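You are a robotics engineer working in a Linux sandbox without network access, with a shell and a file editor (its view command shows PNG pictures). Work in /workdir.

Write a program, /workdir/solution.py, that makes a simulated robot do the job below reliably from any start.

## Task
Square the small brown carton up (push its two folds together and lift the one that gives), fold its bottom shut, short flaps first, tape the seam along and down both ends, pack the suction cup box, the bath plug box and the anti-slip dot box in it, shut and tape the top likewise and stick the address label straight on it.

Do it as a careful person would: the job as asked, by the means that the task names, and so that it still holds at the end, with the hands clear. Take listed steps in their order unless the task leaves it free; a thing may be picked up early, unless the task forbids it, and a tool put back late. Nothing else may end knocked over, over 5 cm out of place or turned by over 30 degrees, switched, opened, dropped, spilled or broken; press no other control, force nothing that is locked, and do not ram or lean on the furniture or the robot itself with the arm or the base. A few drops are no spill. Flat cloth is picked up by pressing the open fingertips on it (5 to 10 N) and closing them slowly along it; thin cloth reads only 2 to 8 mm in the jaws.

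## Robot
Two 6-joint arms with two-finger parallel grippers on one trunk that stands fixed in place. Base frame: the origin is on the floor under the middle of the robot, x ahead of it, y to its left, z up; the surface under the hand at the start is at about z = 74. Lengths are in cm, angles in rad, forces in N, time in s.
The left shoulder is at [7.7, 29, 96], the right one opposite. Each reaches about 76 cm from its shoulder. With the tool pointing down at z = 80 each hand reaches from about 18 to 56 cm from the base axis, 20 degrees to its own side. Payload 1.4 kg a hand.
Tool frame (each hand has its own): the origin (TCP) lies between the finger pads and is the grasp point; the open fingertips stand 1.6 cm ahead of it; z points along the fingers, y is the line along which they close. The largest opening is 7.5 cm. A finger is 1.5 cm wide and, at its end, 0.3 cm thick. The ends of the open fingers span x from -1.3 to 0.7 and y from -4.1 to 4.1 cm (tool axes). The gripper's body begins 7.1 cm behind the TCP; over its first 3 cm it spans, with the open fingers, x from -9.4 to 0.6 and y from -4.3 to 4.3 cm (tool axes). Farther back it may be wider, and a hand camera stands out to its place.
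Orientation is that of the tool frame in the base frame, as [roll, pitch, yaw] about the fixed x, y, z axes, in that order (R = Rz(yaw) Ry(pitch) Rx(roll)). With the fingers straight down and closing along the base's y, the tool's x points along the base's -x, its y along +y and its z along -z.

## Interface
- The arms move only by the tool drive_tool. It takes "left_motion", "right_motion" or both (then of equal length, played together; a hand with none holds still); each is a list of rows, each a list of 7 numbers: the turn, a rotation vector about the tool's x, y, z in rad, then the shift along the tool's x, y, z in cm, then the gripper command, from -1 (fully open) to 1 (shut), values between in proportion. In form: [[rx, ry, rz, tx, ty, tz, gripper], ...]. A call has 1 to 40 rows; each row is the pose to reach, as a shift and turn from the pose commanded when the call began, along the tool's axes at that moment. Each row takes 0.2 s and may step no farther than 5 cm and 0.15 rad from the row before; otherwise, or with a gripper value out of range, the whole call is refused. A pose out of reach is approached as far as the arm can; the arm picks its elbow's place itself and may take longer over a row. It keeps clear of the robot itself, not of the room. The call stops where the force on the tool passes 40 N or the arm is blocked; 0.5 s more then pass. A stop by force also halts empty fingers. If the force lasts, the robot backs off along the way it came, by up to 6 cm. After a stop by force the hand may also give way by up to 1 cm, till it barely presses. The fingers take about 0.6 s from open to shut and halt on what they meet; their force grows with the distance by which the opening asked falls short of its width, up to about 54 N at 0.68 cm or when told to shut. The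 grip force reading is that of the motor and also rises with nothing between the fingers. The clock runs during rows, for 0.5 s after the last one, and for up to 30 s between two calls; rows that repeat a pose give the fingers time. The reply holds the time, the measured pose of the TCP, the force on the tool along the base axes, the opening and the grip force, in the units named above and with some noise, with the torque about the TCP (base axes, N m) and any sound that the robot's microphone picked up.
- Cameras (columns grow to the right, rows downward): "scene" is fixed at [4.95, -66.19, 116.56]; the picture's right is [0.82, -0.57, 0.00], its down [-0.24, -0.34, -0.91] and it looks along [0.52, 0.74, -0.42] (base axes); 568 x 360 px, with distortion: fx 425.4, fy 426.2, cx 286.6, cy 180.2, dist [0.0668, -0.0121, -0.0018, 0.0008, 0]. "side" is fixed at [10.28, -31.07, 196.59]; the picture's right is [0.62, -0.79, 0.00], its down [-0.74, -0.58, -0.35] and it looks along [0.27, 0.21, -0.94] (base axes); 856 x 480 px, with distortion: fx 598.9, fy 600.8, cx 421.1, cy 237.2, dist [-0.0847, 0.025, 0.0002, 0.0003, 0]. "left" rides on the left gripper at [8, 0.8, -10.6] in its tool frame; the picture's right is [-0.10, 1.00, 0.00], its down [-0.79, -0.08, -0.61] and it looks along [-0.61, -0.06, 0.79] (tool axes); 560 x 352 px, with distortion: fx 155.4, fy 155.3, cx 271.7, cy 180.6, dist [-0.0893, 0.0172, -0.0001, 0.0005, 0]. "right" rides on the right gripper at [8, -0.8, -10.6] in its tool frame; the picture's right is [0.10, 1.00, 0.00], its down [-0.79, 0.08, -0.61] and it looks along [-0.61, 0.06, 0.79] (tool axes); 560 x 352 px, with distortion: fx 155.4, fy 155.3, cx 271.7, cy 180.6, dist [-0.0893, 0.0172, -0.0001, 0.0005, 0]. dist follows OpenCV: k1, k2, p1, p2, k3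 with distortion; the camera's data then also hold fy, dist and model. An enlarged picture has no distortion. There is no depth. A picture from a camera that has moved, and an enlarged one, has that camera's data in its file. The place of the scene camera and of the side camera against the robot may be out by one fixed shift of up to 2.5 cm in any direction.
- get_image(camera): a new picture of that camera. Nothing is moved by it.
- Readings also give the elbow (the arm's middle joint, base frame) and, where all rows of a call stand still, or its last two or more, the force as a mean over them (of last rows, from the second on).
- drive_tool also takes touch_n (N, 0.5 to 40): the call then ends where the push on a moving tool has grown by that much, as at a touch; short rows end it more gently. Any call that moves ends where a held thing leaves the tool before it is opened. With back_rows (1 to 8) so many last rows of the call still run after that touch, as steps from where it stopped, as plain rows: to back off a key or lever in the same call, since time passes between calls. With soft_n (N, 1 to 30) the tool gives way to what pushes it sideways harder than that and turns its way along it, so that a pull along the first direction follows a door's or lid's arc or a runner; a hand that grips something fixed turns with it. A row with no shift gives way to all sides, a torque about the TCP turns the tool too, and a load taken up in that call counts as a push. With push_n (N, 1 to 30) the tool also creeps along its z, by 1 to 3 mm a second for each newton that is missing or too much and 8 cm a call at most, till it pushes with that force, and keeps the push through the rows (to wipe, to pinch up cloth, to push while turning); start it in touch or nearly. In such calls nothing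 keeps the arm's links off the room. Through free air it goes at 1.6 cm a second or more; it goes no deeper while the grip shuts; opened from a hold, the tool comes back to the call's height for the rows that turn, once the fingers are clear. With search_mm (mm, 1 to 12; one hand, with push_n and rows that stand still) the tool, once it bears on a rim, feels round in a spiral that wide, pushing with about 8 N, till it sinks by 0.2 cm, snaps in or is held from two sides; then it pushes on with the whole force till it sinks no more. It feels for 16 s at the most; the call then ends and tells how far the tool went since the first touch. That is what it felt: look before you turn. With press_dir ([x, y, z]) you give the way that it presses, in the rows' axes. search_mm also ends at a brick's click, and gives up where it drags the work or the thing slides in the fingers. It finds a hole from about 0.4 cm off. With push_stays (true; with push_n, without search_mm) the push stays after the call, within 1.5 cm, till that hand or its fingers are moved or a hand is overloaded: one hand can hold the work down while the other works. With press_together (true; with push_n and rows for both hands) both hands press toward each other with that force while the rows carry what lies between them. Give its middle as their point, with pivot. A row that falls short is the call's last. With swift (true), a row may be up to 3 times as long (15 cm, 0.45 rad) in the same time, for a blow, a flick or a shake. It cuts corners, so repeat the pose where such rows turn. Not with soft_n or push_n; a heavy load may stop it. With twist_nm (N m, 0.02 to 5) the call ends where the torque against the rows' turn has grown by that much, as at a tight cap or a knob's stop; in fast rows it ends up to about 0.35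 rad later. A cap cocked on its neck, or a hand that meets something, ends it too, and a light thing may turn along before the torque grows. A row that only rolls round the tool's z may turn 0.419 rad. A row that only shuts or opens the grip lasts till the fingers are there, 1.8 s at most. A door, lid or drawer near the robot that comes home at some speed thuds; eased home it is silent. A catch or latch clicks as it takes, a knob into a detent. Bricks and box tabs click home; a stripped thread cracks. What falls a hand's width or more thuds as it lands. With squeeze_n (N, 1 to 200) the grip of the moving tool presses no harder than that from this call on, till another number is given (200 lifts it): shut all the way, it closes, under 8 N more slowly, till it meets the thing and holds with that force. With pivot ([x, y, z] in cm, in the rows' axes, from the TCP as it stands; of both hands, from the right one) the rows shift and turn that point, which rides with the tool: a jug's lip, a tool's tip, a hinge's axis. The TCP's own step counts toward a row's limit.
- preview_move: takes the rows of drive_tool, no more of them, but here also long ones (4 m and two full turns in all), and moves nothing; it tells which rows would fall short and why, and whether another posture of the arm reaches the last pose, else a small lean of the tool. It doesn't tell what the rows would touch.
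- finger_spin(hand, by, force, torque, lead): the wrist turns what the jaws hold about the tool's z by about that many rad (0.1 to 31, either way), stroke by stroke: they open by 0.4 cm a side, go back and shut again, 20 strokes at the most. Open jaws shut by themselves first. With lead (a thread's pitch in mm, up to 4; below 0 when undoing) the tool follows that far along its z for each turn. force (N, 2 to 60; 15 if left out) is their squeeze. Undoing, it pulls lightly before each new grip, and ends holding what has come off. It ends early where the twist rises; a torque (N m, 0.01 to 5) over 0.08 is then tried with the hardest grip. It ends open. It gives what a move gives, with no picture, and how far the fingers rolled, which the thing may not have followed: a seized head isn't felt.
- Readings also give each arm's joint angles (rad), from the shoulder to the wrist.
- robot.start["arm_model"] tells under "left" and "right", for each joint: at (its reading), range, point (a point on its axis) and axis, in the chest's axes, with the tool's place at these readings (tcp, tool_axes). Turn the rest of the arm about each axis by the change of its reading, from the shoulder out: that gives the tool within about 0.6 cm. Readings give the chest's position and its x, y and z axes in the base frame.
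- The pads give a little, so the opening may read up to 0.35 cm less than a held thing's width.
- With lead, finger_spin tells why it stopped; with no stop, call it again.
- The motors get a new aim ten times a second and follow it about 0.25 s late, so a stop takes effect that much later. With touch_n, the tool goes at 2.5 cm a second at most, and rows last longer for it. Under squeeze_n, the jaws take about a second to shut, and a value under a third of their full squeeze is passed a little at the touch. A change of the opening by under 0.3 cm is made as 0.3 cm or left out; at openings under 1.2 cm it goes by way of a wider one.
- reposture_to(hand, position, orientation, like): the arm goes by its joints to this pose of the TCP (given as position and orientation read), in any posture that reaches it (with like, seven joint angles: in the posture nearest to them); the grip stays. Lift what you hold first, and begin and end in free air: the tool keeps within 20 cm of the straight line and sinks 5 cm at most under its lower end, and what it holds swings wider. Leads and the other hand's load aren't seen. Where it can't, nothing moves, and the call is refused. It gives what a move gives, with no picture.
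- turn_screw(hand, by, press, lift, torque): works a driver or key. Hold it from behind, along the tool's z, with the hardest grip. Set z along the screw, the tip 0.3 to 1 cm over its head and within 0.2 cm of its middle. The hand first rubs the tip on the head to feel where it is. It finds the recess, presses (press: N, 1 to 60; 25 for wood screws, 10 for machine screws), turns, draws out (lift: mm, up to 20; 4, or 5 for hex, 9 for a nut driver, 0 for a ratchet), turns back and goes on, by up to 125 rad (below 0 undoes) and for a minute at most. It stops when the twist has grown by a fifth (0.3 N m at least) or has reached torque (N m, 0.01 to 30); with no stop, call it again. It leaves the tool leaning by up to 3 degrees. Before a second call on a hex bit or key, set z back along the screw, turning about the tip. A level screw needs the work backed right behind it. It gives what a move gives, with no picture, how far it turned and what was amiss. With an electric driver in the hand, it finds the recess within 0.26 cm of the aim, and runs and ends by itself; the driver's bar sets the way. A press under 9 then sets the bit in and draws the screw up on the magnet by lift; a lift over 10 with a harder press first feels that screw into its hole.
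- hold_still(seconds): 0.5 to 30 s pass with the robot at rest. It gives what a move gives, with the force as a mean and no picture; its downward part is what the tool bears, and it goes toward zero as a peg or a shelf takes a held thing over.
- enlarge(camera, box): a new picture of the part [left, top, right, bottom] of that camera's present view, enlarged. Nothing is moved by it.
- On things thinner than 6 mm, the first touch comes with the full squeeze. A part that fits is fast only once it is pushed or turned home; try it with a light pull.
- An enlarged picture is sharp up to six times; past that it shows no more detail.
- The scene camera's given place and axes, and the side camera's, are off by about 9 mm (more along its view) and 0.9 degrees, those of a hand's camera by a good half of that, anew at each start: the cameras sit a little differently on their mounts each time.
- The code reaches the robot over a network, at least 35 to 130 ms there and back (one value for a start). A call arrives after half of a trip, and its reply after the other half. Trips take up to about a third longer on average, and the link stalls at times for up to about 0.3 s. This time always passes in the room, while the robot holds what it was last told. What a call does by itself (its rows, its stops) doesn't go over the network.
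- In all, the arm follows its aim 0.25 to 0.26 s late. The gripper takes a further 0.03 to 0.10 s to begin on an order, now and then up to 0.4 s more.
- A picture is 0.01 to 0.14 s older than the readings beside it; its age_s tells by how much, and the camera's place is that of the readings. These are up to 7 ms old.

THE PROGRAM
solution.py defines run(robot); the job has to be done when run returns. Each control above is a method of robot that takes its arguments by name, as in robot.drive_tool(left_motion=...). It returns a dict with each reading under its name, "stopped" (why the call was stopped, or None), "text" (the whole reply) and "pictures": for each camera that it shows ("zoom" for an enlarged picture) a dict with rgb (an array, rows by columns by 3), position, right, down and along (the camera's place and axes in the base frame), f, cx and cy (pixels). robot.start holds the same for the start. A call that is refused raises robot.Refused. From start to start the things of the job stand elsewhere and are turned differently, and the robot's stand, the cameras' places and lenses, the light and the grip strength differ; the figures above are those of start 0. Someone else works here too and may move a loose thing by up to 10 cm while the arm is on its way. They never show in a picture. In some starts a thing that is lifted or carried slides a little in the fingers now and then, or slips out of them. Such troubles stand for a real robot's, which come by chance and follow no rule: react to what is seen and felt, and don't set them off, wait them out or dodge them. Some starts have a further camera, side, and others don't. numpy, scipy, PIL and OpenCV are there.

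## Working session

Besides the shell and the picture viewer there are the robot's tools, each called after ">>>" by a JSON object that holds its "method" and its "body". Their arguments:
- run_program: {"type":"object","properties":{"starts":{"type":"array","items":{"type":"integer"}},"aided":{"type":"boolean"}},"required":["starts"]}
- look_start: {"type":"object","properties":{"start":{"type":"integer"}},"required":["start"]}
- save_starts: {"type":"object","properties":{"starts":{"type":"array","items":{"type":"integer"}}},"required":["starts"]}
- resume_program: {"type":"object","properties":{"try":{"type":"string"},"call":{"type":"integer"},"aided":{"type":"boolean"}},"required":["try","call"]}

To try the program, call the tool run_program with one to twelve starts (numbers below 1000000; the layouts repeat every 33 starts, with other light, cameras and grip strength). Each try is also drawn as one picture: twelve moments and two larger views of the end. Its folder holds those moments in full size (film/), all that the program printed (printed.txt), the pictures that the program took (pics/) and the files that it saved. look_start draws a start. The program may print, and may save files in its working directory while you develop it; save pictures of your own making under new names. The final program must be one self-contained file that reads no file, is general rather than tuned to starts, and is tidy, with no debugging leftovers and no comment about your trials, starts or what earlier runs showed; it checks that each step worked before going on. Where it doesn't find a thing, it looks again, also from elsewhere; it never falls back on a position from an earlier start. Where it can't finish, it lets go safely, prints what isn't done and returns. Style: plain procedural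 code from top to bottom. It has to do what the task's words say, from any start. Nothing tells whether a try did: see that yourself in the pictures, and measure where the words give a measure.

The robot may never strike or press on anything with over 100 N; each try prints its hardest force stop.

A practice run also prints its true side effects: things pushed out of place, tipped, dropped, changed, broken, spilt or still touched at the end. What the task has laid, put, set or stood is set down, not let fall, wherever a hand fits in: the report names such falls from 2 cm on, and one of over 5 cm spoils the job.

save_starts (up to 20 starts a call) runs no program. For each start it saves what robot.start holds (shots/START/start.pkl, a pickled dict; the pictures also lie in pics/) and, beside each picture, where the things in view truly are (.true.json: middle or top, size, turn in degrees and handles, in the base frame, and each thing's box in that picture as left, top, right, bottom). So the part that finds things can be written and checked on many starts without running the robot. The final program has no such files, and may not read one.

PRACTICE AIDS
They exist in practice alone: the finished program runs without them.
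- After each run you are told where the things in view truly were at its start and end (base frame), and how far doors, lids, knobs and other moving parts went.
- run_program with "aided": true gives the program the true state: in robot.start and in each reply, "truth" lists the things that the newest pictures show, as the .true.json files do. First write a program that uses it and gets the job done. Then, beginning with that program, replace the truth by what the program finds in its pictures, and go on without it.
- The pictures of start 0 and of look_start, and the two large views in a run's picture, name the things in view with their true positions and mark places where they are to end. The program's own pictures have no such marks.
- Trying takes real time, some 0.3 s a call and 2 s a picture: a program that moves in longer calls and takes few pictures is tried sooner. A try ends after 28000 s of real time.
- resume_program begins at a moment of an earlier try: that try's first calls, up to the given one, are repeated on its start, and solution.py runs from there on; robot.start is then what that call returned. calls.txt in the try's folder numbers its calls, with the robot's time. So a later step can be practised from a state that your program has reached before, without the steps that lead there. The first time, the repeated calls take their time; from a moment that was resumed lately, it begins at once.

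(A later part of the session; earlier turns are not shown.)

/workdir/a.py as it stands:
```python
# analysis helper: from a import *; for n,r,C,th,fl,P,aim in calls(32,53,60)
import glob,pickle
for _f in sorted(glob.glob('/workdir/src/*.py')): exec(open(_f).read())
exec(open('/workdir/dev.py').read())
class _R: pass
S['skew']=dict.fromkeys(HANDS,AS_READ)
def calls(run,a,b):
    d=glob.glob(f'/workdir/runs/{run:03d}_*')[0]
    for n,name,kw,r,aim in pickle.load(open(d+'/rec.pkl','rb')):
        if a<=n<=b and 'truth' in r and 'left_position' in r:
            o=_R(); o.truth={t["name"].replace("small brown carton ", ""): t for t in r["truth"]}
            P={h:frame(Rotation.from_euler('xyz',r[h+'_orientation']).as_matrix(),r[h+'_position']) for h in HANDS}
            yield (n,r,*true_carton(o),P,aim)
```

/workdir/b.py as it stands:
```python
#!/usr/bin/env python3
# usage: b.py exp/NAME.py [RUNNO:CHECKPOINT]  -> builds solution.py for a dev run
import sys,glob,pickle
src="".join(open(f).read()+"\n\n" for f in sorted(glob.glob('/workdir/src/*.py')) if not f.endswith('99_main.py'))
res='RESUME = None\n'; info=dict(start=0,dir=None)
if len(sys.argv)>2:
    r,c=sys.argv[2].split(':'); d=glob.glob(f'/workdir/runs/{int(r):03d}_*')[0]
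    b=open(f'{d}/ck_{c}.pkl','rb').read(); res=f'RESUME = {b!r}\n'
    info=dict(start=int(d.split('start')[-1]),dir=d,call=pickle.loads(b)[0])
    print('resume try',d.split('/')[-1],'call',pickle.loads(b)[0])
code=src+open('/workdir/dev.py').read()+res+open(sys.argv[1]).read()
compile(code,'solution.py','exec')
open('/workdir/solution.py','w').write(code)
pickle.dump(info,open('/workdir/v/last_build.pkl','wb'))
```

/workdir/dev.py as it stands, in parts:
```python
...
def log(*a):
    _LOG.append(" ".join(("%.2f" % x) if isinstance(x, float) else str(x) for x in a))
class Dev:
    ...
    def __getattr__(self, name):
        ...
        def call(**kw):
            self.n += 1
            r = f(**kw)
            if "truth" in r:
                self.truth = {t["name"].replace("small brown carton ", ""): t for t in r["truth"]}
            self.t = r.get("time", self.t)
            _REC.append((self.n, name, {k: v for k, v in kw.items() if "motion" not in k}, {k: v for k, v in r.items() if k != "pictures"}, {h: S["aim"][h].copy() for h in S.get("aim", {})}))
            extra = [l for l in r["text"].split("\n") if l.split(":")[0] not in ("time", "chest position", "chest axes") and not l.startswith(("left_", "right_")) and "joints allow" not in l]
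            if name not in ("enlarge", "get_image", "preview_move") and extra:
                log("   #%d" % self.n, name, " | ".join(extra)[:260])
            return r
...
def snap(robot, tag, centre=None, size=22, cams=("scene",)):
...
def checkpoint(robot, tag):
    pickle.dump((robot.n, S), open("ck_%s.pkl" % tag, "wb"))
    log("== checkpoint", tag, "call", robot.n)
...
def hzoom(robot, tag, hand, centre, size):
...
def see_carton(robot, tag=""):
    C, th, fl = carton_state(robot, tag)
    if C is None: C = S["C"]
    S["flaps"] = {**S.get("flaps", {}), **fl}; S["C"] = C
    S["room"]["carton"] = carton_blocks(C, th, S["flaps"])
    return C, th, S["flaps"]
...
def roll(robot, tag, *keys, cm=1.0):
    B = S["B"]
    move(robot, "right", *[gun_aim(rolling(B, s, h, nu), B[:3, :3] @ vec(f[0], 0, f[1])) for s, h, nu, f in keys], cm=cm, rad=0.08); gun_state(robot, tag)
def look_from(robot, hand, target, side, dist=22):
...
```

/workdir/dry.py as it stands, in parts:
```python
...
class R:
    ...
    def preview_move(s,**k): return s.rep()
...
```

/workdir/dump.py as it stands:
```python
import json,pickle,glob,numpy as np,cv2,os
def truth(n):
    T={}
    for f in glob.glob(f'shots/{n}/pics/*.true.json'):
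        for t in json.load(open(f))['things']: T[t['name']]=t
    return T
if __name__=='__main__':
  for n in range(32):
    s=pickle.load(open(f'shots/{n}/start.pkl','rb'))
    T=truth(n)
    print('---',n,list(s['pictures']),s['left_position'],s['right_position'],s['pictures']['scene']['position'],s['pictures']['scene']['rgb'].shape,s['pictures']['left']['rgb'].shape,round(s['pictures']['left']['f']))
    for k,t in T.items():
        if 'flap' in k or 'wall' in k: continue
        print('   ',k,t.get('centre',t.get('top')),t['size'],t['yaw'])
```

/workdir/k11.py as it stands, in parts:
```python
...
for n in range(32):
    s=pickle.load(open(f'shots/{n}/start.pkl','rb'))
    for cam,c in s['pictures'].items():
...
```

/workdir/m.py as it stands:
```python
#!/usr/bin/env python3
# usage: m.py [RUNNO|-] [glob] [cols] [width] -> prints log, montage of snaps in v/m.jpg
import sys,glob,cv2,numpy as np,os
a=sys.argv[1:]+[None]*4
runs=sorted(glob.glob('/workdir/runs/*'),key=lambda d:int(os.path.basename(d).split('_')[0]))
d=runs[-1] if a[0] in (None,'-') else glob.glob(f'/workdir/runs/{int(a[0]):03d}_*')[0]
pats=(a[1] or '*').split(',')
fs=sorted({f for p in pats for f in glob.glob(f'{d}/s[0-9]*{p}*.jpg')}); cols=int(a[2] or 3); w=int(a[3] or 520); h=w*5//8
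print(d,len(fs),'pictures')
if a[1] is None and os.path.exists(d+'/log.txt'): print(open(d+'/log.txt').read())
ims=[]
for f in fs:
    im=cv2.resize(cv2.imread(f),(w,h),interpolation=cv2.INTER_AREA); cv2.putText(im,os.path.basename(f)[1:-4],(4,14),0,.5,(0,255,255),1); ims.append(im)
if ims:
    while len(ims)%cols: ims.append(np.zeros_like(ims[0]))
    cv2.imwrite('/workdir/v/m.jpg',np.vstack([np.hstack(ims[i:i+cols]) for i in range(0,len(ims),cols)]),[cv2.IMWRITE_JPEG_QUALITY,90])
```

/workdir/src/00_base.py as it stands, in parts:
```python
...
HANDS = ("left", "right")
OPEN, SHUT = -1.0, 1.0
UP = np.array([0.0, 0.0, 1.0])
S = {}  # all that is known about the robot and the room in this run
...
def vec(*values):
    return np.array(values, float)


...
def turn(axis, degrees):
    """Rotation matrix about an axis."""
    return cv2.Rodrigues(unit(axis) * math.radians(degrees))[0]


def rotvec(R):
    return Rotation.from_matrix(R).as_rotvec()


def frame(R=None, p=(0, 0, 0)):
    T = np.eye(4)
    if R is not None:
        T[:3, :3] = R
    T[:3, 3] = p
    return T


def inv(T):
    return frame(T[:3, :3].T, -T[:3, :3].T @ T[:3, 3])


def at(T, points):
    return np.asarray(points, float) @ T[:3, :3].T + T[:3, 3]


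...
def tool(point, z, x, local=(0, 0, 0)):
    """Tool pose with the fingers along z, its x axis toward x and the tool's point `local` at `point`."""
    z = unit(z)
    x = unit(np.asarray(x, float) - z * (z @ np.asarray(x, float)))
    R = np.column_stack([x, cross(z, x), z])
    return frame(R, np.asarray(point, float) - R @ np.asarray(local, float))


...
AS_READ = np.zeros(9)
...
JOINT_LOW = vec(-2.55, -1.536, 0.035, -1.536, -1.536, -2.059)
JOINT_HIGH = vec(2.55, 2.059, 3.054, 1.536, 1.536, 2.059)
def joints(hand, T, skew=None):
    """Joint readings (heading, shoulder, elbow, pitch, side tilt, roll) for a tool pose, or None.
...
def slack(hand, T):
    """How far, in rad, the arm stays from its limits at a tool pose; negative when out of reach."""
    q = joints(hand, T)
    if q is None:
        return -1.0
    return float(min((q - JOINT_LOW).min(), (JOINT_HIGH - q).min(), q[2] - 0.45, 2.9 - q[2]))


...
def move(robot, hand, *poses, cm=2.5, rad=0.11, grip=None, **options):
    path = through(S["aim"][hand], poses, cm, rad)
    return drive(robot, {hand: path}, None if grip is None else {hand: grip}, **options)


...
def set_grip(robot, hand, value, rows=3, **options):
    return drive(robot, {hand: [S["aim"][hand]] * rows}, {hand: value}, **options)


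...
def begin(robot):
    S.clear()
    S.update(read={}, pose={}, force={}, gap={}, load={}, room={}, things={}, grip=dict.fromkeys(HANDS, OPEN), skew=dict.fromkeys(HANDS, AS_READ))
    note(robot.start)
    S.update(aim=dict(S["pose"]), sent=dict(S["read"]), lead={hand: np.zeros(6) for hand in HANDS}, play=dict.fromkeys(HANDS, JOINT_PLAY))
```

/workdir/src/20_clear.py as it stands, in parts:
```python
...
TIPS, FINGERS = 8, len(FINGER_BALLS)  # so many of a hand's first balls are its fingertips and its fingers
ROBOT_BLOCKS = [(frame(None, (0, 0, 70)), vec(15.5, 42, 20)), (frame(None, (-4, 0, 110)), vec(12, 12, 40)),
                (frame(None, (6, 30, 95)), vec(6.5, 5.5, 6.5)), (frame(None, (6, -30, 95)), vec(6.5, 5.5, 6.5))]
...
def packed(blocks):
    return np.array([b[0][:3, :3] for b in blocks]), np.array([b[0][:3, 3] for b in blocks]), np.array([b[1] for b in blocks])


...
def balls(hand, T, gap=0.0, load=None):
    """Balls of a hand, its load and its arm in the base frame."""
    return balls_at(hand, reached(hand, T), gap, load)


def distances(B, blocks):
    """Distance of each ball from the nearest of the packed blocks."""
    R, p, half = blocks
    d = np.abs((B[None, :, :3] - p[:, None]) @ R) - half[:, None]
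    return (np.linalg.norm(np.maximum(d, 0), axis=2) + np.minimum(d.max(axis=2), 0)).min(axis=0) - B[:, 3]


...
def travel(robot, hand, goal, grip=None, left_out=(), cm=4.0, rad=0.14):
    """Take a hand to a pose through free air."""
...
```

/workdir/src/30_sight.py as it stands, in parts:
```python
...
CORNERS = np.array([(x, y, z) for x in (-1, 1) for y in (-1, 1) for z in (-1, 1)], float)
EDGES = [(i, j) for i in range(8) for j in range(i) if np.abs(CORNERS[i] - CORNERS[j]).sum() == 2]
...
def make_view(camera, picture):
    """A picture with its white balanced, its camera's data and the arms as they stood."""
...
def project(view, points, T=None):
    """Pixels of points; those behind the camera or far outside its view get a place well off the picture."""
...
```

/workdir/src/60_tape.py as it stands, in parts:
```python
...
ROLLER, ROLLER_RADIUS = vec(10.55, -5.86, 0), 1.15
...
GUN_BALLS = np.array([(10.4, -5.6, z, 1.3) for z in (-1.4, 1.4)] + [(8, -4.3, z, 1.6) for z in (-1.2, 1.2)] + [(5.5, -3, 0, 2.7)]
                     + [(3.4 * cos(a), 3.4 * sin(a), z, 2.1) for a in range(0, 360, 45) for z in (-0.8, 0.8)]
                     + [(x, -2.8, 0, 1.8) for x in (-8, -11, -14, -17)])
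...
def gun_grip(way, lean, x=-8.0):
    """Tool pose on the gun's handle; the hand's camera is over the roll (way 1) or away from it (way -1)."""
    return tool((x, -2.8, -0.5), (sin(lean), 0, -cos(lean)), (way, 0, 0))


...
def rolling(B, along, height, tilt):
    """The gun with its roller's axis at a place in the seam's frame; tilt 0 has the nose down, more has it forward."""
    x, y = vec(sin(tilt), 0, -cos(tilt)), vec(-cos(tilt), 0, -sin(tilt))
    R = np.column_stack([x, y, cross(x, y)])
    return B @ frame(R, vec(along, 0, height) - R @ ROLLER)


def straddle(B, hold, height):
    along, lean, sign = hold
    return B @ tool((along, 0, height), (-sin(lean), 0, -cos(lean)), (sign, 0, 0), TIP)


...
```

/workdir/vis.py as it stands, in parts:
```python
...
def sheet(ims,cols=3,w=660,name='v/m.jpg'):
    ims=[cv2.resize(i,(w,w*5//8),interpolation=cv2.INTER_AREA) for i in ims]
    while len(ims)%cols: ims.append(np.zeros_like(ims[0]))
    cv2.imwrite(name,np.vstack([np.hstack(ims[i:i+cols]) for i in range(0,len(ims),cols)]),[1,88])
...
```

```bash
cd /workdir && ./m.py | cut -c1-190
```

```text
/workdir/runs/043_start0 5 pictures
#100 off roller [16.4  0.3  0. ] tilt 1 axis [-0.02  1.    0.01] F [ 1.  0. -3.] true-est [0.5 0.2 0.1] box [ 0.6 -0.  -0.8] -59.00 []
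#101 air roller [20.3  0.2 -1.2] tilt 1 axis [-0.01  1.    0.01] F [-3.  1. -6.] true-est [0.4 0.2 0.1] box [ 0.6 -0.  -0.8] -59.00 []
   #102 drive_tool heard: snap
#102 tilt roller [20.7  0.1 -0.4] tilt 8 axis [-0.02  1.   -0.01] F [ 1. -2. -2.] true-est [0.5 0.2 0. ] box [ 0.6 -0.  -0.8] -59.00 []
#103 tilt roller [20.5  0.4 -0.7] tilt 13 axis [-0.02  1.    0.  ] F [ 1. -1. -4.] true-est [0.5 0.3 0. ] box [ 0.6 -0.  -0.8] -59.00 []
#106 away roller [-18.    0.2   9.9] tilt 0 axis [0.01 1.   0.01] F [ 3.  1. -6.] true-est [0.5 0.3 0.2] box [ 0.6 -0.  -0.8] -59.00 ['spare tape roll']
== checkpoint tail call 113
real time 29 s, calls 113, sim 243 s
```

View /workdir/v/m.jpg

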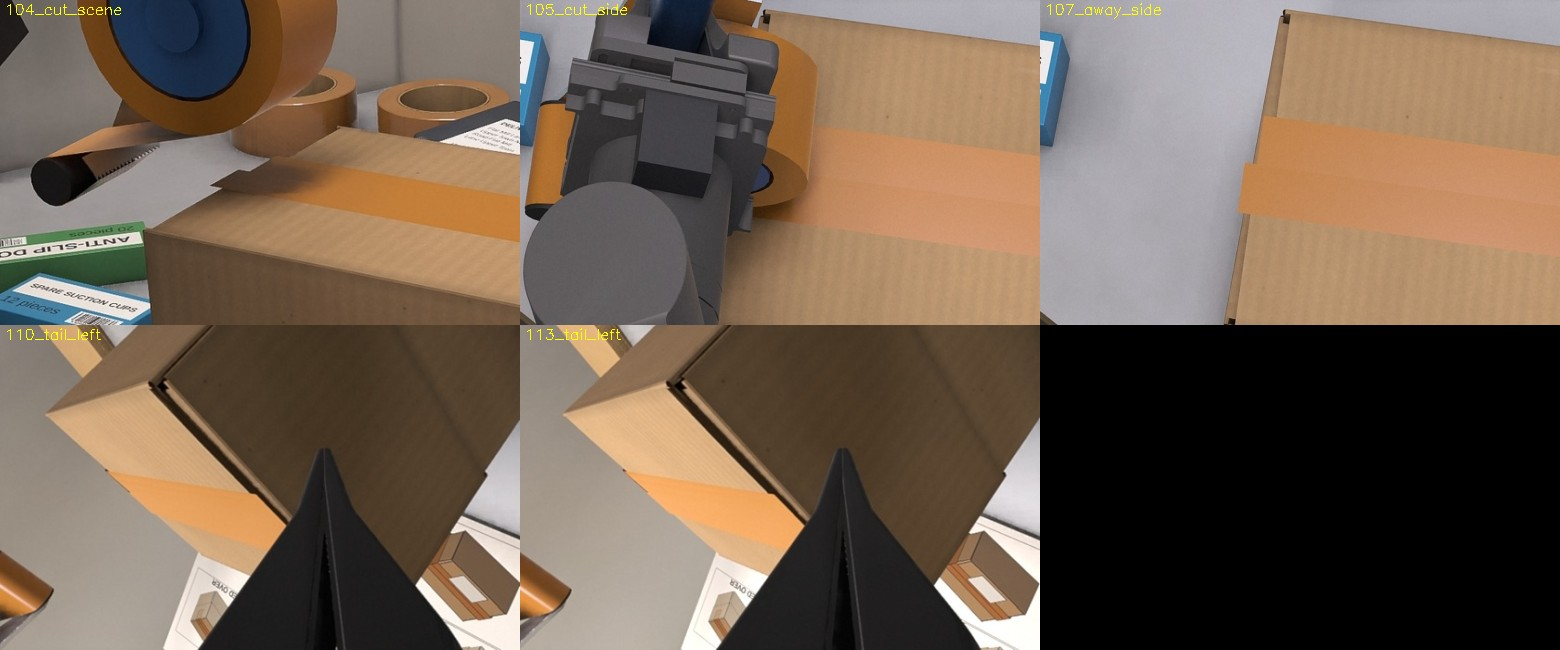

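```bash
cd /workdir && cat > k17.py <<'E'
from a import *
n,old=pickle.load(open('runs/041_start0/ck_top.pkl','rb')); S.update(old); S['skew']=dict.fromkeys(HANDS,AS_READ)
far=packed(ROBOT_BLOCKS+S['room']['table'])
def m(B,s,h,t,g):
    T=rolling(B,s,h,t)@g; q=joints('right',T)
    if q is None: return -9.9,'R'
    load=np.column_stack([at(inv(g),GUN_BALLS[:,:3]),GUN_BALLS[:,3]])
    l=np.minimum(q-JOINT_LOW,JOINT_HIGH-q); l[2]=min(q[2]-.45,2.9-q[2]); d=distances(balls('right',T,2.2,load),far).min()
    return (10*l.min(),'j%d'%l.argmin()) if 10*l.min()<d else (d,'c ')
for x,y in ((36,-5),(36,-15),(40,-5),(40,-15),(40,-25),(45,-5),(45,-15)):
  for yaw in (-30,-15,0,15,30,45,60,75):
    o=[]
    for lean in (-20,10,35):
        g=gun_grip(1,lean); r=[]
        for z in (91.9,84.4):
            B=frame(turn(UP,yaw+90),(x,y,z)); r.append((m(B,-12.5,-5,-10,g),m(B,12.5,-4.5,-45,g)))
        o.append('%5.1f%s %5.1f%s'%(*min(a for a,b in r),*min(b for a,b in r)))
    print(x,y,'%4d'%yaw,' |'.join(o))
E
python3 k17.py
```

```text
36 -5  -30 -15.6j3  -9.9R | -1.7j3  -9.9R |  0.4j3  -9.9R
36 -5  -15 -12.2j3   0.9c  |  2.7j2  -9.9R |  4.3c   -9.9R
36 -5    0  -8.8j3  -1.6c  |  1.4j2  -1.1c  |  4.3c   -9.9R
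36 -5   15  -7.1j3  -2.6c  |  1.4j2  -3.1c  |  4.3c   -9.9R
36 -5   30  -5.9j3  -3.7c  |  2.3j2  -4.8c  |  4.3c   -4.1c 
36 -5   45  -5.2j3  -4.4c  |  3.8j2  -8.0c  |  4.3c   -6.5c 
36 -5   60  -5.2j3  -6.3j3 |  4.3c   -9.0c  |  4.3c  -10.8c 
36 -5   75  -6.1j3 -11.0j3 |  4.3c   -6.4c  |  4.3c   -9.0c 
36 -15  -30 -14.4j3  -1.7j3 |  1.0c   -9.9R |  4.0j3  -9.9R
36 -15  -15 -14.4j3  -1.7j3 |  0.1j2   1.1j4 |  4.3c   -9.9R
36 -15    0 -11.4j3  -2.3j3 | -0.0j2  -0.1c  |  4.3c   -9.9R
36 -15   15  -8.5j3  -3.4j3 |  0.6j2  -2.2c  |  4.3c   -1.2c 
36 -15   30  -7.4j3  -5.2j3 |  1.9j2  -4.8c  |  4.3c   -3.8c 
36 -15   45  -7.4j3  -8.0j3 |  3.7j2  -8.0c  |  4.3c   -8.0c 
36 -15   60  -8.6j3 -16.1j3 |  4.3c   -4.8c  |  4.3c   -8.1c 
36 -15   75 -10.8j3  -7.9c  |  2.5j4  -4.7c  |  4.3c   -5.9c 
40 -5  -30 -14.9j3  -9.9R |  1.4j4  -9.9R |  2.0j3  -9.9R
40 -5  -15  -9.4j3   2.3c  |  3.1j2  -9.9R |  4.3c   -9.9R
40 -5    0  -6.9j3   0.1c  |  2.3j2   0.3c  |  4.3c   -9.9R
40 -5   15  -5.6j3  -2.0c  |  2.5j2  -1.5c  |  4.3c   -9.9R
40 -5   30  -4.7j3  -1.8c  |  3.6j2  -3.0c  |  4.3c   -2.5c 
40 -5   45  -4.1j3  -3.5j3 |  4.3c   -4.3c  |  4.3c   -4.4c 
40 -5   60  -4.1j3  -5.9j3 |  4.3c   -5.0c  |  4.3c   -6.8c 
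40 -5   75  -5.0j3  -9.9j3 |  4.3c   -3.3c  |  4.3c   -6.9c 
40 -15  -30 -13.3j3   0.1j3 |  2.1j2  -9.9R |  4.3c   -9.9R
40 -15  -15  -9.9j3  -0.4j3 |  0.8j2   1.5j4 |  4.3c   -9.9R
40 -15    0  -7.9j3  -1.4j3 |  0.9j2   1.4c  |  4.3c   -9.9R
40 -15   15  -6.5j3  -2.7j3 |  1.8j2  -0.6c  |  4.3c    0.3c 
40 -15   30  -5.9j3  -4.5j3 |  3.3j2  -2.3c  |  4.3c   -2.0c 
40 -15   45  -5.9j3  -7.3j3 |  4.3c   -4.0c  |  4.3c   -4.0c 
40 -15   60  -7.0j3 -13.6j3 |  4.3c   -2.3c  |  4.3c   -6.3c 
40 -15   75  -9.3j3  -9.2j3 |  2.5j4  -4.7c  |  4.3c   -2.6c 
40 -25  -30 -12.7j3  -1.4j3 |  0.2j2   1.3j4 |  4.3c   -9.9R
40 -25  -15  -9.8j3  -2.2j3 |  0.2j2   2.4j4 |  4.3c   -9.9R
40 -25    0  -7.7j3  -3.5j3 |  1.0j2   3.1c  |  4.3c    3.4j3
40 -25   15  -7.0j3  -5.4j3 |  2.5j2   1.1c  |  4.3c    1.6c 
40 -25   30  -7.2j3  -8.6j3 |  4.3c   -0.8c  |  4.3c   -0.7c 
40 -25   45  -8.5j3 -13.9j3 |  4.1j4  -1.9c  |  4.3c   -4.0c 
40 -25   60 -10.9j3  -7.2c  |  2.2j4  -5.3c  |  4.3c   -2.3c 
40 -25   75 -12.8j3  -6.1j3 |  0.6j3  -7.4j3 |  2.0j3  -2.9c 
45 -5  -30 -11.0j3  -9.9R |  2.1j4  -9.9R |  3.6j3  -9.9R
45 -5  -15  -6.8j3   2.7j2 |  4.1j2  -9.9R |  4.3c   -9.9R
45 -5    0  -5.1j3   1.8c  |  3.7j2  -9.9R |  4.3c   -9.9R
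45 -5   15  -4.1j3   0.7c  |  4.2j2  -0.1c  |  4.3c   -9.9R
45 -5   30  -3.3j3  -1.2c  |  4.3c   -1.1c  |  4.3c   -0.7c 
45 -5   45  -2.8j3  -2.9j3 |  4.3c   -1.8c  |  4.3c   -2.1c 
45 -5   60  -2.8j3  -5.2j3 |  4.3c   -1.4c  |  4.3c   -3.0c 
45 -5   75  -3.6j3  -8.5j3 |  4.3c   -0.5j2 |  3.7j2  -2.1c 
45 -15  -30  -9.5j3   2.3j3 |  2.9j2  -9.9R |  4.3c   -9.9R
45 -15  -15  -7.0j3   1.1j3 |  2.1j2   2.1j4 |  4.3c   -9.9R
45 -15    0  -5.7j3  -0.2j3 |  2.4j2   2.8c  |  4.3c   -9.9R
45 -15   15  -4.8j3  -1.8j3 |  3.5j2   1.5c  |  4.3c    1.8c 
45 -15   30  -4.2j3  -3.6j3 |  4.3c    0.4c  |  4.3c    0.3c 
45 -15   45  -4.3j3  -6.2j3 |  4.3c   -0.0c  |  4.3c   -1.2c 
45 -15   60  -5.3j3 -10.3j3 |  4.3c   -1.1j2 |  4.3c   -1.8c 
45 -15   75  -7.2j3 -15.3j3 |  2.6j4  -4.1c  |  3.7j2   0.2j2
```

```bash
cd /workdir && cat exp/p1.py | head -20 && cat > exp/h5.py <<'E'
def experiment(robot):
    B = S["B"]; E = 11.35; r = ROLLER_RADIUS
    S["dev_centre"] = at(B, (10, 0, 0))
    move(robot, "left", straddle(B, S["hold"], 1), straddle(B, S["hold"], 7))
    C, th, fl = see_carton(robot)
    travel(robot, "left", tool((30, 38, 92), -UP, (-1, 0, 0)), SHUT)
    checkpoint(robot, "free")
    out = []
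    far = packed(ROBOT_BLOCKS)
    for x, y in ((39, -16), (36, -8), (42, -20), (42, -8)):
        for yaw in (0, 15, 31, 45):
            line_ = "%d %d %d" % (x, y, yaw)
            for z in (91.9, 84.4):
                A = frame(turn(UP, yaw + 90), (x, y, z))
                for t in (-30, -45, -55):
                    T = rolling(A, 12.5, -5, t) @ S["held"]
                    steps = [inv(S["sent"]["right"]) @ P for P in (rolling(A, 5, 3, t / 2) @ S["held"], T)]
                    text = robot.preview_move(right_motion=[[float(v) for v in (*rotvec(D[:3, :3]), *D[:3, 3], 1)] for D in steps])["text"]
                    m = re.search(r"row 2: ([^;]*); short by ([\d.]+)", text)
                    mine = distances(balls("right", T, 2.2), far).min() if slack("right", T) > -1 else -9
                    line_ += " | %4.1f %s" % (mine, (m[1][-4:] + m[2]) if m else "ok     "); out.append(text)
            log(line_)
    log(out[2][-400:])
E
./b.py exp/h5.py 41:top && ./dry.py
```

```text
def experiment(robot):
    dice = np.random.default_rng(1); out = []
    low, high = JOINT_LOW + .05, JOINT_HIGH - .05
    for hand in HANDS:
        far = shifted(S["aim"][other(hand)], vec(2, 35 if hand == "right" else -35, -2))
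        move(robot, other(hand), far)
        A = S["sent"][hand]; q0 = joints(hand, A)
        for k in range(110):
            while True:
                q = dice.uniform(np.maximum(low, vec(-1.6, -.8, 1.2, -9, -9, -9)), np.minimum(high, vec(1.6, 1.5, 3.0, 9, 9, 9)))
                T, pts = arm_chain(hand, q)
                if 78 < T[2, 3] < 108 and 14 < T[0, 3] < 45 and abs(T[1, 3]) < 45 and T[2, 2] < 0.1 and pts[-1][0] < 30 and T[1, 3] * (1 if hand == "left" else -1) > -15: break
            qs = [q0 + (q - q0) * (i + 1) / 30 for i in range(30)]
            steps = [inv(A) @ arm_chain(hand, x)[0] for x in qs]
            try:
                r = robot.preview_move(**{hand + "_motion": [[float(v) for v in (*rotvec(D[:3, :3]), *D[:3, 3], -1)] for D in steps]})
                out.append((hand, qs, r["text"]))
            except robot.Refused as e: log(e)
        move(robot, other(hand), shifted(far, -vec(2, 35 if hand == "right" else -35, -2)))
    pickle.dump(out, open("probe.pkl", "wb"))
resume try 041_start0 call 95
real time 0 s, calls 193, sim 6 s
```

>>> {"method": "resume_program", "body": {"try": "041_start0", "call": 95, "aided": true}}

```text
start 0: the program ran to its end; ended at 231 s after 98 calls; force stops 0; side effects: order gun is still touched; picture: runs/044_start0/film.png
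truly, at the start (base frame, cm): suction cup box middle [30.2, 14.2, 75.8], turned -61.0 degrees; small brown carton inside top [39.8, -7.0, 81.8], turned -87.0 degrees; bath plug box middle [47.3, 17.1, 75.5], turned 116.0 degrees; anti-slip dot box middle [32.8, 26.1, 75.3], turned 164.0 degrees; address label middle [60.8, 14.3, 81.5], turned -78.0 degrees; small brown carton left bottom flap middle [35.6, -3.7, 74.8], turned to 0.0 degrees (shut 90.0, open 0.0); small brown carton front bottom flap middle [35.4, -7.3, 74.2], turned to 0.0 degrees (shut 90.0, open 0.0); small brown carton back bottom flap middle [36.1, -22.2, 75.1], turned to 0.0 degrees (shut 90.0, open 0.0); small brown carton left wall middle [44.1, -3.3, 74.8], turned to 2.0 degrees (shut 90.0, open 0.0); small brown carton right bottom flap middle [36.6, -25.7, 74.4], turned to -0.0 degrees (shut 90.0, open 0.0); small brown carton back wall middle [44.9, -21.8, 75.1], turned to 178.0 degrees (shut 90.0, open 0.0); small brown carton right wall middle [45.1, -25.3, 74.4], turned to 2.0 degrees (shut 90.0, open 0.0); small brown carton left top flap middle [52.6, -2.9, 74.8], turned to 0.0 degrees (shut 90.0, open 0.0); small brown carton front top flap middle [53.1, -6.4, 74.2], turned to 0.0 degrees (shut 90.0, open 0.0); small brown carton back top flap middle [53.8, -21.4, 75.1], turned to 0.0 degrees (shut 90.0, open 0.0); label feeder middle [64.1, 15.0, 77.7], turned -78.0 degrees
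truly, at the end (base frame, cm): small brown carton middle [32.1, -19.6, 86.6], turned -59.0 degrees; suction cup box middle [30.2, 14.2, 75.8], turned -61.0 degrees; small brown carton inside top [38.7, -15.7, 91.1], turned -59.0 degrees; bath plug box middle [47.3, 17.1, 75.5], turned 116.0 degrees; anti-slip dot box middle [32.8, 26.1, 75.3], turned 164.0 degrees; address label middle [60.8, 14.3, 81.5], turned -78.0 degrees; blue tape gun middle [43.0, -23.7, 106.8], turned 124.0 degrees; small brown carton right bottom flap middle [42.8, -22.2, 91.1], turned to 92.9 degrees (shut 90.0, open 0.0); small brown carton back bottom flap middle [42.4, -14.2, 91.7], turned to 90.3 degrees (shut 90.0, open 0.0); small brown carton front bottom flap middle [35.4, -17.6, 91.7], turned to 90.3 degrees (shut 90.0, open 0.0); small brown carton left bottom flap middle [35.0, -9.7, 91.3], turned to 90.6 degrees (shut 90.0, open 0.0); small brown carton right wall middle [44.6, -25.6, 86.6], turned to 87.5 degrees (shut 90.0, open 0.0); small brown carton back wall middle [45.6, -12.3, 86.6], turned to 92.5 degrees (shut 90.0, open 0.0); door lever middle [5.4, 51.3, 102.1], turned to -0.0 degrees (shut 0.0, open 40.0); small brown carton left wall middle [33.2, -6.3, 86.6], turned to 87.5 degrees (shut 90.0, open 0.0); small brown carton right top flap middle [44.6, -25.6, 78.2], turned to 0.0 degrees (shut 90.0, open 0.0)
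truly, parts that move: small brown carton left bottom flap turns from 90 (shut) to 0 (open) degrees: 0 at the start, 0 to 90.9 on the way, 90.6 at the end; small brown carton front bottom flap turns from 90 (shut) to 0 (open) degrees: 0 at the start, 0 to 90.4 on the way, 90.3 at the end; small brown carton back bottom flap turns from 90 (shut) to 0 (open) degrees: 0 at the start, 0 to 90.3 on the way, 90.3 at the end; small brown carton left wall turns from 90 (shut) to 0 (open) degrees: 2 at the start, 2 to 87.5 on the way, 87.5 at the end; small brown carton right bottom flap turns from 90 (shut) to 0 (open) degrees: -0 at the start, -0 to 92.9 on the way, 92.9 at the end; small brown carton back wall turns from 90 (shut) to 0 (open) degrees: 178 at the start, 92.5 to 178 on the way, 92.5 at the end; small brown carton right wall turns from 90 (shut) to 0 (open) degrees: 2 at the start, 2 to 87.5 on the way, 87.5 at the end; small brown carton left top flap turns from 90 (shut) to 0 (open) degrees: 0 at the start, 0 to 0 on the way, -0 at the end
```

```bash
cd /workdir && ./m.py | cut -c1-420
```

```text
/workdir/runs/044_start0 0 pictures
      wall 88 | bot LRFB  91  93  90  90 | top  -0   ?   1   ? | c [ 38.9 -15.9  86.6] y [-0.51  0.86  0.  ] z [-0.  0. -1.]
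== checkpoint free call 97
39 -16 0 |  2.4 ok      |  1.7 ok      |  1.2 ok      |  2.4 ok      |  1.5 ok      |  0.8 ok     
39 -16 15 |  1.2 ok      | -0.6 ok      | -1.2 ok      |  1.0 ok      | -0.5 ok      | -1.3 ok     
39 -16 31 |  0.1 ok      | -2.3 ok      | -3.8 ok      | -0.1 ok      | -2.5 ok      | -3.8 ok     
39 -16 45 | -0.8 ok      | -5.0 ok      | -7.4 ok      | -0.8 ok      | -5.0 ok      | -7.4 ok     
36 -8 0 |  0.5 ok      | -0.5 ok      | -0.8 ok      |  0.1 ok      | -0.7 ok      | -0.6 ok     
36 -8 15 | -1.5 ok      | -2.3 ok      | -2.9 ok      | -1.2 ok      | -2.5 ok      | -2.6 ok     
36 -8 31 | -2.7 ok      | -5.1 ok      | -5.4 ok      | -2.8 ok      | -5.1 ok      | -5.4 ok     
36 -8 45 | -3.8 ok      | -8.0 ok      | -10.4 ok      | -3.8 ok      | -8.0 ok      | -10.4 ok     
42 -20 0 |  4.3 ok      |  3.1 ok      |  2.5 ok      |  4.4 ok      |  3.1 ok      |  2.4 ok     
42 -20 15 |  3.2 ok      |  1.5 ok      |  0.5 ok      |  3.3 ok      |  1.4 ok      |  0.6 ok     
42 -20 31 |  2.9 ok      | -0.3 ok      | -1.6 ok      |  2.9 ok      | -0.3 ok      | -1.7 ok     
42 -20 45 |  3.6 ok      | -2.0 ok      | -4.4 ok      |  0.9 ok      | -2.0 ok      | -4.4 ok     
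42 -8 0 |  2.1 ok      |  1.2 ok      |  1.3 ok      |  2.3 ok      |  1.3 ok      |  1.5 ok     
42 -8 15 |  1.2 ok      | -0.2 ok      | -0.5 ok      |  1.0 ok      |  0.1 ok      | -1.1 ok     
42 -8 31 |  0.2 ok      | -1.9 ok      | -2.7 ok      |  0.3 ok      | -1.8 ok      | -2.8 ok     
42 -8 45 |  0.1 ok      | -2.8 ok      | -4.4 ok      |  0.2 ok      | -2.6 ok      | -4.4 ok     
every row is in reach
real time 34 s, calls 193, sim 215 s
```

```bash
cd /workdir && python3 - <<'E'
import pickle,collections
R=pickle.load(open('runs/044_start0/rec.pkl','rb'))
T=[r[3]['text'] for r in R if r[1]=='preview_move']
print(''.join('.' if t.startswith('every') else 'X' for t in T))
for i,t in enumerate(T):
    if not t.startswith('every') and i%3==1: print(i//6,i%6,t[:260])
E
```

```text
................................................................................................
```

```bash
cd /workdir && cat > k18.py <<'E'
from vis import *
ims=[]
for n in range(32):
    s=pickle.load(open(f'shots/{n}/start.pkl','rb'))
    for cam in ('scene','side'):
        p=s['pictures'][cam]
        class R: start=s
        begin(R); v=make_view(cam,p); px=project(v,np.array([(0,0,92),(0,0,125)]))
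        H,W=p['rgb'].shape[:2]
        if (px>20).all() and (px<(W-20,H-20)).all():
            im=np.clip(p['rgb'][:,:,::-1].astype(float)**.6*11,0,255).astype(np.uint8).copy()
            for T,h in ROBOT_BLOCKS[:2]:
                for i,j in EDGES:
                    pts=project(v,at(T,np.linspace(CORNERS[i]*h,CORNERS[j]*h,12))); cv2.polylines(im,[pts.astype(np.int32)],False,(0,255,255),1)
            cv2.putText(im,f'{n} {np.round(p["position"]).astype(int)}',(4,20),0,.7,(0,255,255),2); ims.append(im); print(n,cam,np.round(p['position']))
sheet(ims[:6])
E
python3 k18.py
```

```text
0 side [ 10. -31. 197.]
2 side [ 36. -25. 202.]
7 scene [-36. -82. 136.]
9 side [ 63.  29. 171.]
11 side [ -9. -12. 207.]
13 side [ -3.   5. 206.]
15 side [-36. -96. 187.]
16 side [-12.   6. 202.]
17 side [ 19.  16. 170.]
19 side [-21. -82. 153.]
25 side [ -2.   8. 202.]
26 side [ 53.  19. 166.]
27 side [ 42.   1. 173.]
29 side [ 31.  21. 167.]
```

View /workdir/v/m.jpg

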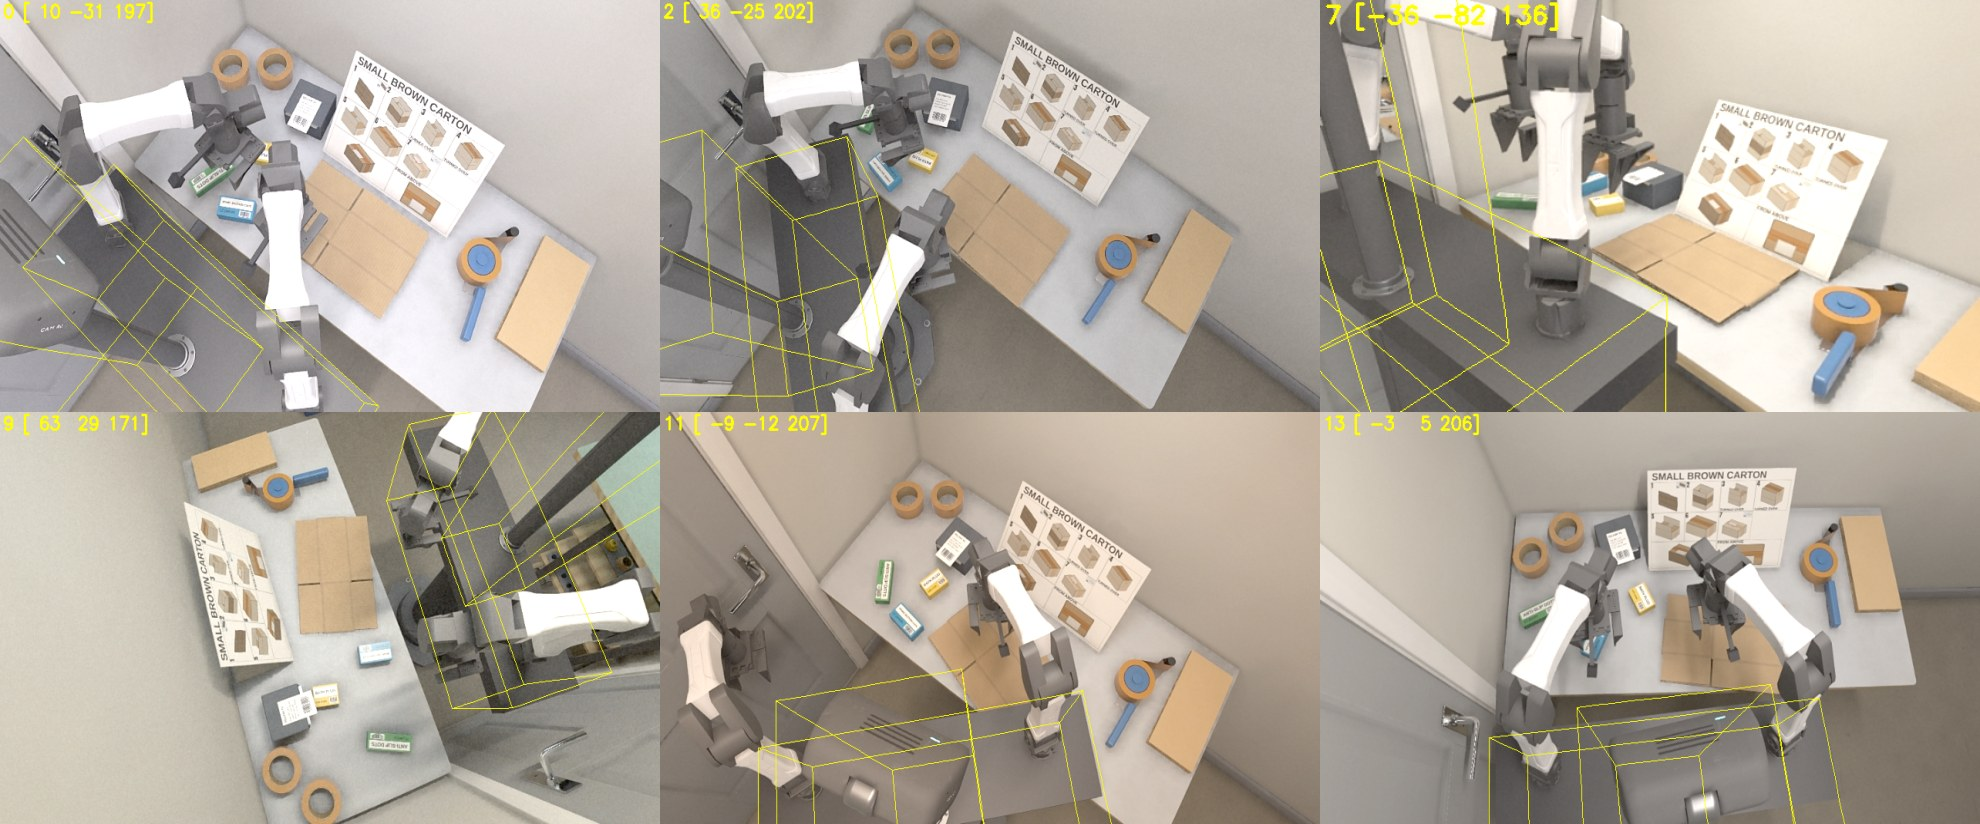

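```bash
cd /workdir && python3 - <<'E'
s=open('src/20_clear.py').read()
s=s.replace("(frame(None, (-4, 0, 110)), vec(12, 12, 40)),","(frame(None, (-8, 0, 110)), vec(5, 5, 40)), (frame(None, (-4, 0, 160)), vec(12, 13, 20)),")
open('src/20_clear.py','w').write(s)
s=open('k17.py').read().replace("(-20,10,35)","(0,10,20)").replace("((36,-5),(36,-15),(40,-5),(40,-15),(40,-25),(45,-5),(45,-15))","((36,-5),(36,-15),(41,-5),(41,-15))").replace("(-30,-15,0,15,30,45,60,75)","(0,15,30,45,60)").replace("-5,-10,g","-5,0,g")
open('k17.py','w').write(s)
E
python3 k17.py; cat > exp/h6.py <<'E'
def experiment(robot):
    B = S["B"]; E = 11.35; r = ROLLER_RADIUS
    S["dev_centre"] = at(B, (10, 0, 0))
    roll(robot, "mid", (2, r, -20, (0, -8)), (8, r, -48, (0, -6)))
    look_from(robot, "left", at(B, (E + 3, 0, -3)), B[:3, :3] @ vec(0.6, -1, 0.5), 26) if 0 else None
    roll(robot, "edge", (E - 1, r, -48, (0, -4)))
    snap(robot, "edge", size=16); checkpoint(robot, "edge")
    roll(robot, "corner", (E + 0.7, 0.7, -48, (0, -2)), (E + r - 0.3, -0.5, -48, (0, -1)), cm=0.5)
    snap(robot, "corner", size=16)
    roll(robot, "wall", (E + r - 1, -2.5, -48, (-1, -1)), cm=0.5)
    snap(robot, "wall", size=16)
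    roll(robot, "wall", (E + r - 1.7, -5, -48, (-1, -1)), cm=0.5)
    snap(robot, "down", size=16); checkpoint(robot, "down")
    roll(robot, "off", (E + r + 1, -5, -48, (0, 0)), cm=0.5)
    for t in (-38, -28, -18):
        roll(robot, "tilt", (E + r + 2 + (t + 48) / 15, -5, t, (0, 0)))
    roll(robot, "away", (E + 10, -2, -10, (0, 0)), (E + 9, 8, 0, (0, 0)), (0, 10, 0, (0, 0)), (-18, 10, 0, (0, 0)), cm=3)
    see_carton(robot)
    look_from(robot, "left", at(B, (E, 0, -3)), B[:3, :3] @ vec(1, 0.3, 0.5))
    set_grip(robot, "left", OPEN)
    hzoom(robot, "tail", "left", at(B, (E, 0, -3)), 10)
E
./b.py exp/h6.py 44:free && ./dry.py
```

```text
36 -5    0  -2.3c    2.3j4 |  0.5j2   1.6j4 |  2.2j2  -9.9R
36 -5   15  -0.2j2   2.6c  |  1.2j2   1.1c  |  2.8j2   0.6c 
36 -5   30   1.5j2  -0.5c  |  2.7j2  -2.0c  |  4.3c   -0.6c 
36 -5   45   3.7j2  -2.4c  |  4.3c   -2.2c  |  4.2c   -0.6c 
36 -5   60   4.3c   -3.0c  |  4.2c   -2.2c  |  4.2c   -0.6c 
36 -15    0  -2.9c    2.9j4 | -0.2j2   2.0j4 |  1.5j2   2.3j4
36 -15   15  -0.4j2   2.6c  |  1.0j2   1.1c  |  2.7j2   0.6c 
36 -15   30   1.7j2  -0.5c  |  2.9j2  -2.0c  |  4.2c   -0.6c 
36 -15   45   4.0j2  -2.4c  |  4.2c   -2.2c  |  4.3c   -0.6c 
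36 -15   60   3.0j4  -3.5c  |  3.7j4  -2.2c  |  4.2c   -0.6c 
41 -5    0   0.4j2   3.2j4 |  1.7j2   1.1j2 |  3.3j2  -9.9R
41 -5   15   1.5j2   4.6c  |  2.7j2   3.8j4 |  4.2c    3.2c 
41 -5   30   3.4j2   4.2j3 |  4.3c    2.7c  |  4.2c    1.7c 
41 -5   45   4.3c    2.3c  |  4.2c    0.7c  |  4.2c    0.0c 
41 -5   60   4.3c    1.0j3 |  4.2c    0.2c  |  4.2c   -0.3c 
41 -15    0  -0.4j2   3.9j4 |  1.0j2   2.9j4 |  2.7j2   2.7j4
41 -15   15   1.4j2   3.7j3 |  2.6j2   4.4j4 |  4.2j2   3.8j4
41 -15   30   3.6j2   2.1j3 |  4.2c    2.7c  |  4.2c    1.7c 
41 -15   45   4.3c    0.5j2 |  4.2c    0.7c  |  4.3c    0.0c 
41 -15   60   3.2j4  -3.3c  |  3.8j4  -1.4j2 |  4.2c   -0.3c 
resume try 044_start0 call 97
real time 0 s, calls 115, sim 26 s
```

>>> {"method": "resume_program", "body": {"try": "044_start0", "call": 97, "aided": true}}

```text
start 0: the program ran to its end; ended at 245 s after 18 calls; force stops 0; side effects: order gun is still touched; picture: runs/045_start0/film.png
truly, at the start (base frame, cm): suction cup box middle [30.2, 14.2, 75.8], turned -61.0 degrees; small brown carton inside top [39.8, -7.0, 81.8], turned -87.0 degrees; bath plug box middle [47.3, 17.1, 75.5], turned 116.0 degrees; anti-slip dot box middle [32.8, 26.1, 75.3], turned 164.0 degrees; address label middle [60.8, 14.3, 81.5], turned -78.0 degrees; small brown carton left bottom flap middle [35.6, -3.7, 74.8], turned to 0.0 degrees (shut 90.0, open 0.0); small brown carton front bottom flap middle [35.4, -7.3, 74.2], turned to 0.0 degrees (shut 90.0, open 0.0); small brown carton back bottom flap middle [36.1, -22.2, 75.1], turned to 0.0 degrees (shut 90.0, open 0.0); small brown carton left wall middle [44.1, -3.3, 74.8], turned to 2.0 degrees (shut 90.0, open 0.0); small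 brown carton right bottom flap middle [36.6, -25.7, 74.4], turned to -0.0 degrees (shut 90.0, open 0.0); small brown carton back wall middle [44.9, -21.8, 75.1], turned to 178.0 degrees (shut 90.0, open 0.0); small brown carton right wall middle [45.1, -25.3, 74.4], turned to 2.0 degrees (shut 90.0, open 0.0); small brown carton left top flap middle [52.6, -2.9, 74.8], turned to 0.0 degrees (shut 90.0, open 0.0); small brown carton front top flap middle [53.1, -6.4, 74.2], turned to 0.0 degrees (shut 90.0, open 0.0); small brown carton back top flap middle [53.8, -21.4, 75.1], turned to 0.0 degrees (shut 90.0, open 0.0); label feeder middle [64.1, 15.0, 77.7], turned -78.0 degrees
truly, at the end (base frame, cm): small brown carton middle [33.0, -21.6, 86.6], turned -57.0 degrees; suction cup box middle [30.2, 14.2, 75.8], turned -61.0 degrees; small brown carton inside top [39.5, -17.5, 91.1], turned -57.0 degrees; bath plug box middle [47.3, 17.1, 75.5], turned 116.0 degrees; anti-slip dot box middle [32.8, 26.1, 75.3], turned 164.0 degrees; address label middle [60.8, 14.3, 81.5], turned -78.0 degrees; blue tape gun middle [50.0, -35.6, 116.2], turned 91.0 degrees; small brown carton left wall middle [33.6, -8.3, 86.6], turned to 87.5 degrees (shut 90.0, open 0.0); small brown carton left bottom flap middle [35.5, -11.6, 91.3], turned to 90.9 degrees (shut 90.0, open 0.0); small brown carton left top flap middle [33.6, -8.3, 78.2], turned to -0.0 degrees (shut 90.0, open 0.0); small brown carton front bottom flap middle [36.2, -19.6, 91.7], turned to 90.3 degrees (shut 90.0, open 0.0); small brown carton back bottom flap middle [43.1, -15.9, 91.7], turned to 90.3 degrees (shut 90.0, open 0.0); small brown carton back wall middle [46.3, -13.8, 86.6], turned to 92.5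 degrees (shut 90.0, open 0.0); small brown carton front top flap middle [33.1, -21.6, 77.8], turned to 1.2 degrees (shut 90.0, open 0.0); small brown carton right bottom flap middle [43.8, -23.8, 91.1], turned to 92.8 degrees (shut 90.0, open 0.0); small brown carton right wall middle [45.7, -27.1, 86.6], turned to 87.5 degrees (shut 90.0, open 0.0)
truly, parts that move: small brown carton left bottom flap turns from 90 (shut) to 0 (open) degrees: 0 at the start, 0 to 90.9 on the way, 90.9 at the end; small brown carton front bottom flap turns from 90 (shut) to 0 (open) degrees: 0 at the start, 0 to 90.4 on the way, 90.3 at the end; small brown carton back bottom flap turns from 90 (shut) to 0 (open) degrees: 0 at the start, 0 to 90.3 on the way, 90.3 at the end; small brown carton left wall turns from 90 (shut) to 0 (open) degrees: 2 at the start, 2 to 87.5 on the way, 87.5 at the end; small brown carton right bottom flap turns from 90 (shut) to 0 (open) degrees: -0 at the start, -0 to 92.9 on the way, 92.8 at the end; small brown carton back wall turns from 90 (shut) to 0 (open) degrees: 178 at the start, 92.5 to 178 on the way, 92.5 at the end; small brown carton right wall turns from 90 (shut) to 0 (open) degrees: 2 at the start, 2 to 87.5 on the way, 87.5 at the end; small brown carton left top flap turns from 90 (shut) to 0 (open) degrees: 0 at the start, 0 to 0 on the way, -0 at the end
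```

```bash
cd /workdir && ./m.py | cut -c1-190
```

```text
/workdir/runs/045_start0 5 pictures
   #98 drive_tool heard: rip, rip, rip
#98 mid roller [7.5 0.4 0.9] tilt -49 axis [0.01 1.   0.01] F [-1.  1.  0.] true-est [0.5 0.1 0.1] box [ 0.3  0.1 -0.8] -59.00 ['spare tape roll']
   #99 drive_tool heard: rip
#99 edge roller [10.3  0.1  0.9] tilt -48 axis [-0.    1.    0.01] F [-2.  1. -2.] true-est [ 0.5  0.  -0. ] box [ 0.3  0.1 -0.8] -59.00 ['spare tape roll']
== checkpoint edge call 100
#101 corner roller [12.3  0.  -0.9] tilt -48 axis [-0.01  1.    0.01] F [ 0.  0. -3.] true-est [ 0.6 -0.  -0.1] box [ 0.3  0.1 -0.8] -59.00 ['spare tape roll']
#103 wall roller [10.7  0.5 -2.8] tilt -49 axis [0.02 1.   0.01] F [ 1.  1. -3.] true-est [ 0.8  0.  -0. ] box [-1.1  0.2 -0.8] -58.00 ['spare tape roll']
#105 wall roller [10.3  0.5 -5.4] tilt -49 axis [0.01 1.   0.02] F [-0.  0. -2.] true-est [ 0.8 -0.  -0.2] box [-1.6  0.2 -0.8] -57.00 ['spare tape roll']
== checkpoint down call 106
#107 off roller [13.6 -0.  -5. ] tilt -48 axis [0. 1. 0.] F [-0. -0. -2.] true-est [ 0.6 -0.1 -0.1] box [-1.6  0.3 -0.8] -57.00 ['spare tape roll']
   #108 drive_tool heard: snap
#108 tilt roller [15.2 -0.1 -4.8] tilt -38 axis [-0.  1.  0.] F [ 0.  0. -5.] true-est [ 0.7  0.1 -0.1] box [-1.6  0.3 -0.8] -57.00 ['spare tape roll']
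#109 tilt roller [16.  -0.1 -5. ] tilt -28 axis [ 0.    1.   -0.01] F [ 2. -2. -4.] true-est [ 0.7  0.1 -0.1] box [-1.6  0.3 -0.8] -57.00 ['spare tape roll']
#110 tilt roller [16.4  0.1 -5. ] tilt -18 axis [0. 1. 0.] F [ 2. -1. -4.] true-est [ 0.7  0.1 -0. ] box [-1.6  0.3 -0.8] -57.00 ['spare tape roll']
#111 away roller [-18.    0.3   9.9] tilt 0 axis [0.   1.   0.01] F [ 2.  0. -6.] true-est [0.5 0.3 0.3] box [-1.6  0.3 -0.8] -57.00 ['spare tape roll']
      wall 88 | bot LRFB  91  93  90  90 | top   ?   ?   ?   ? | c [ 39.6 -17.7  86.6] y [-0.54  0.84  0.  ] z [-0.  0. -1.]
real time 47 s, calls 115, sim 245 s
```

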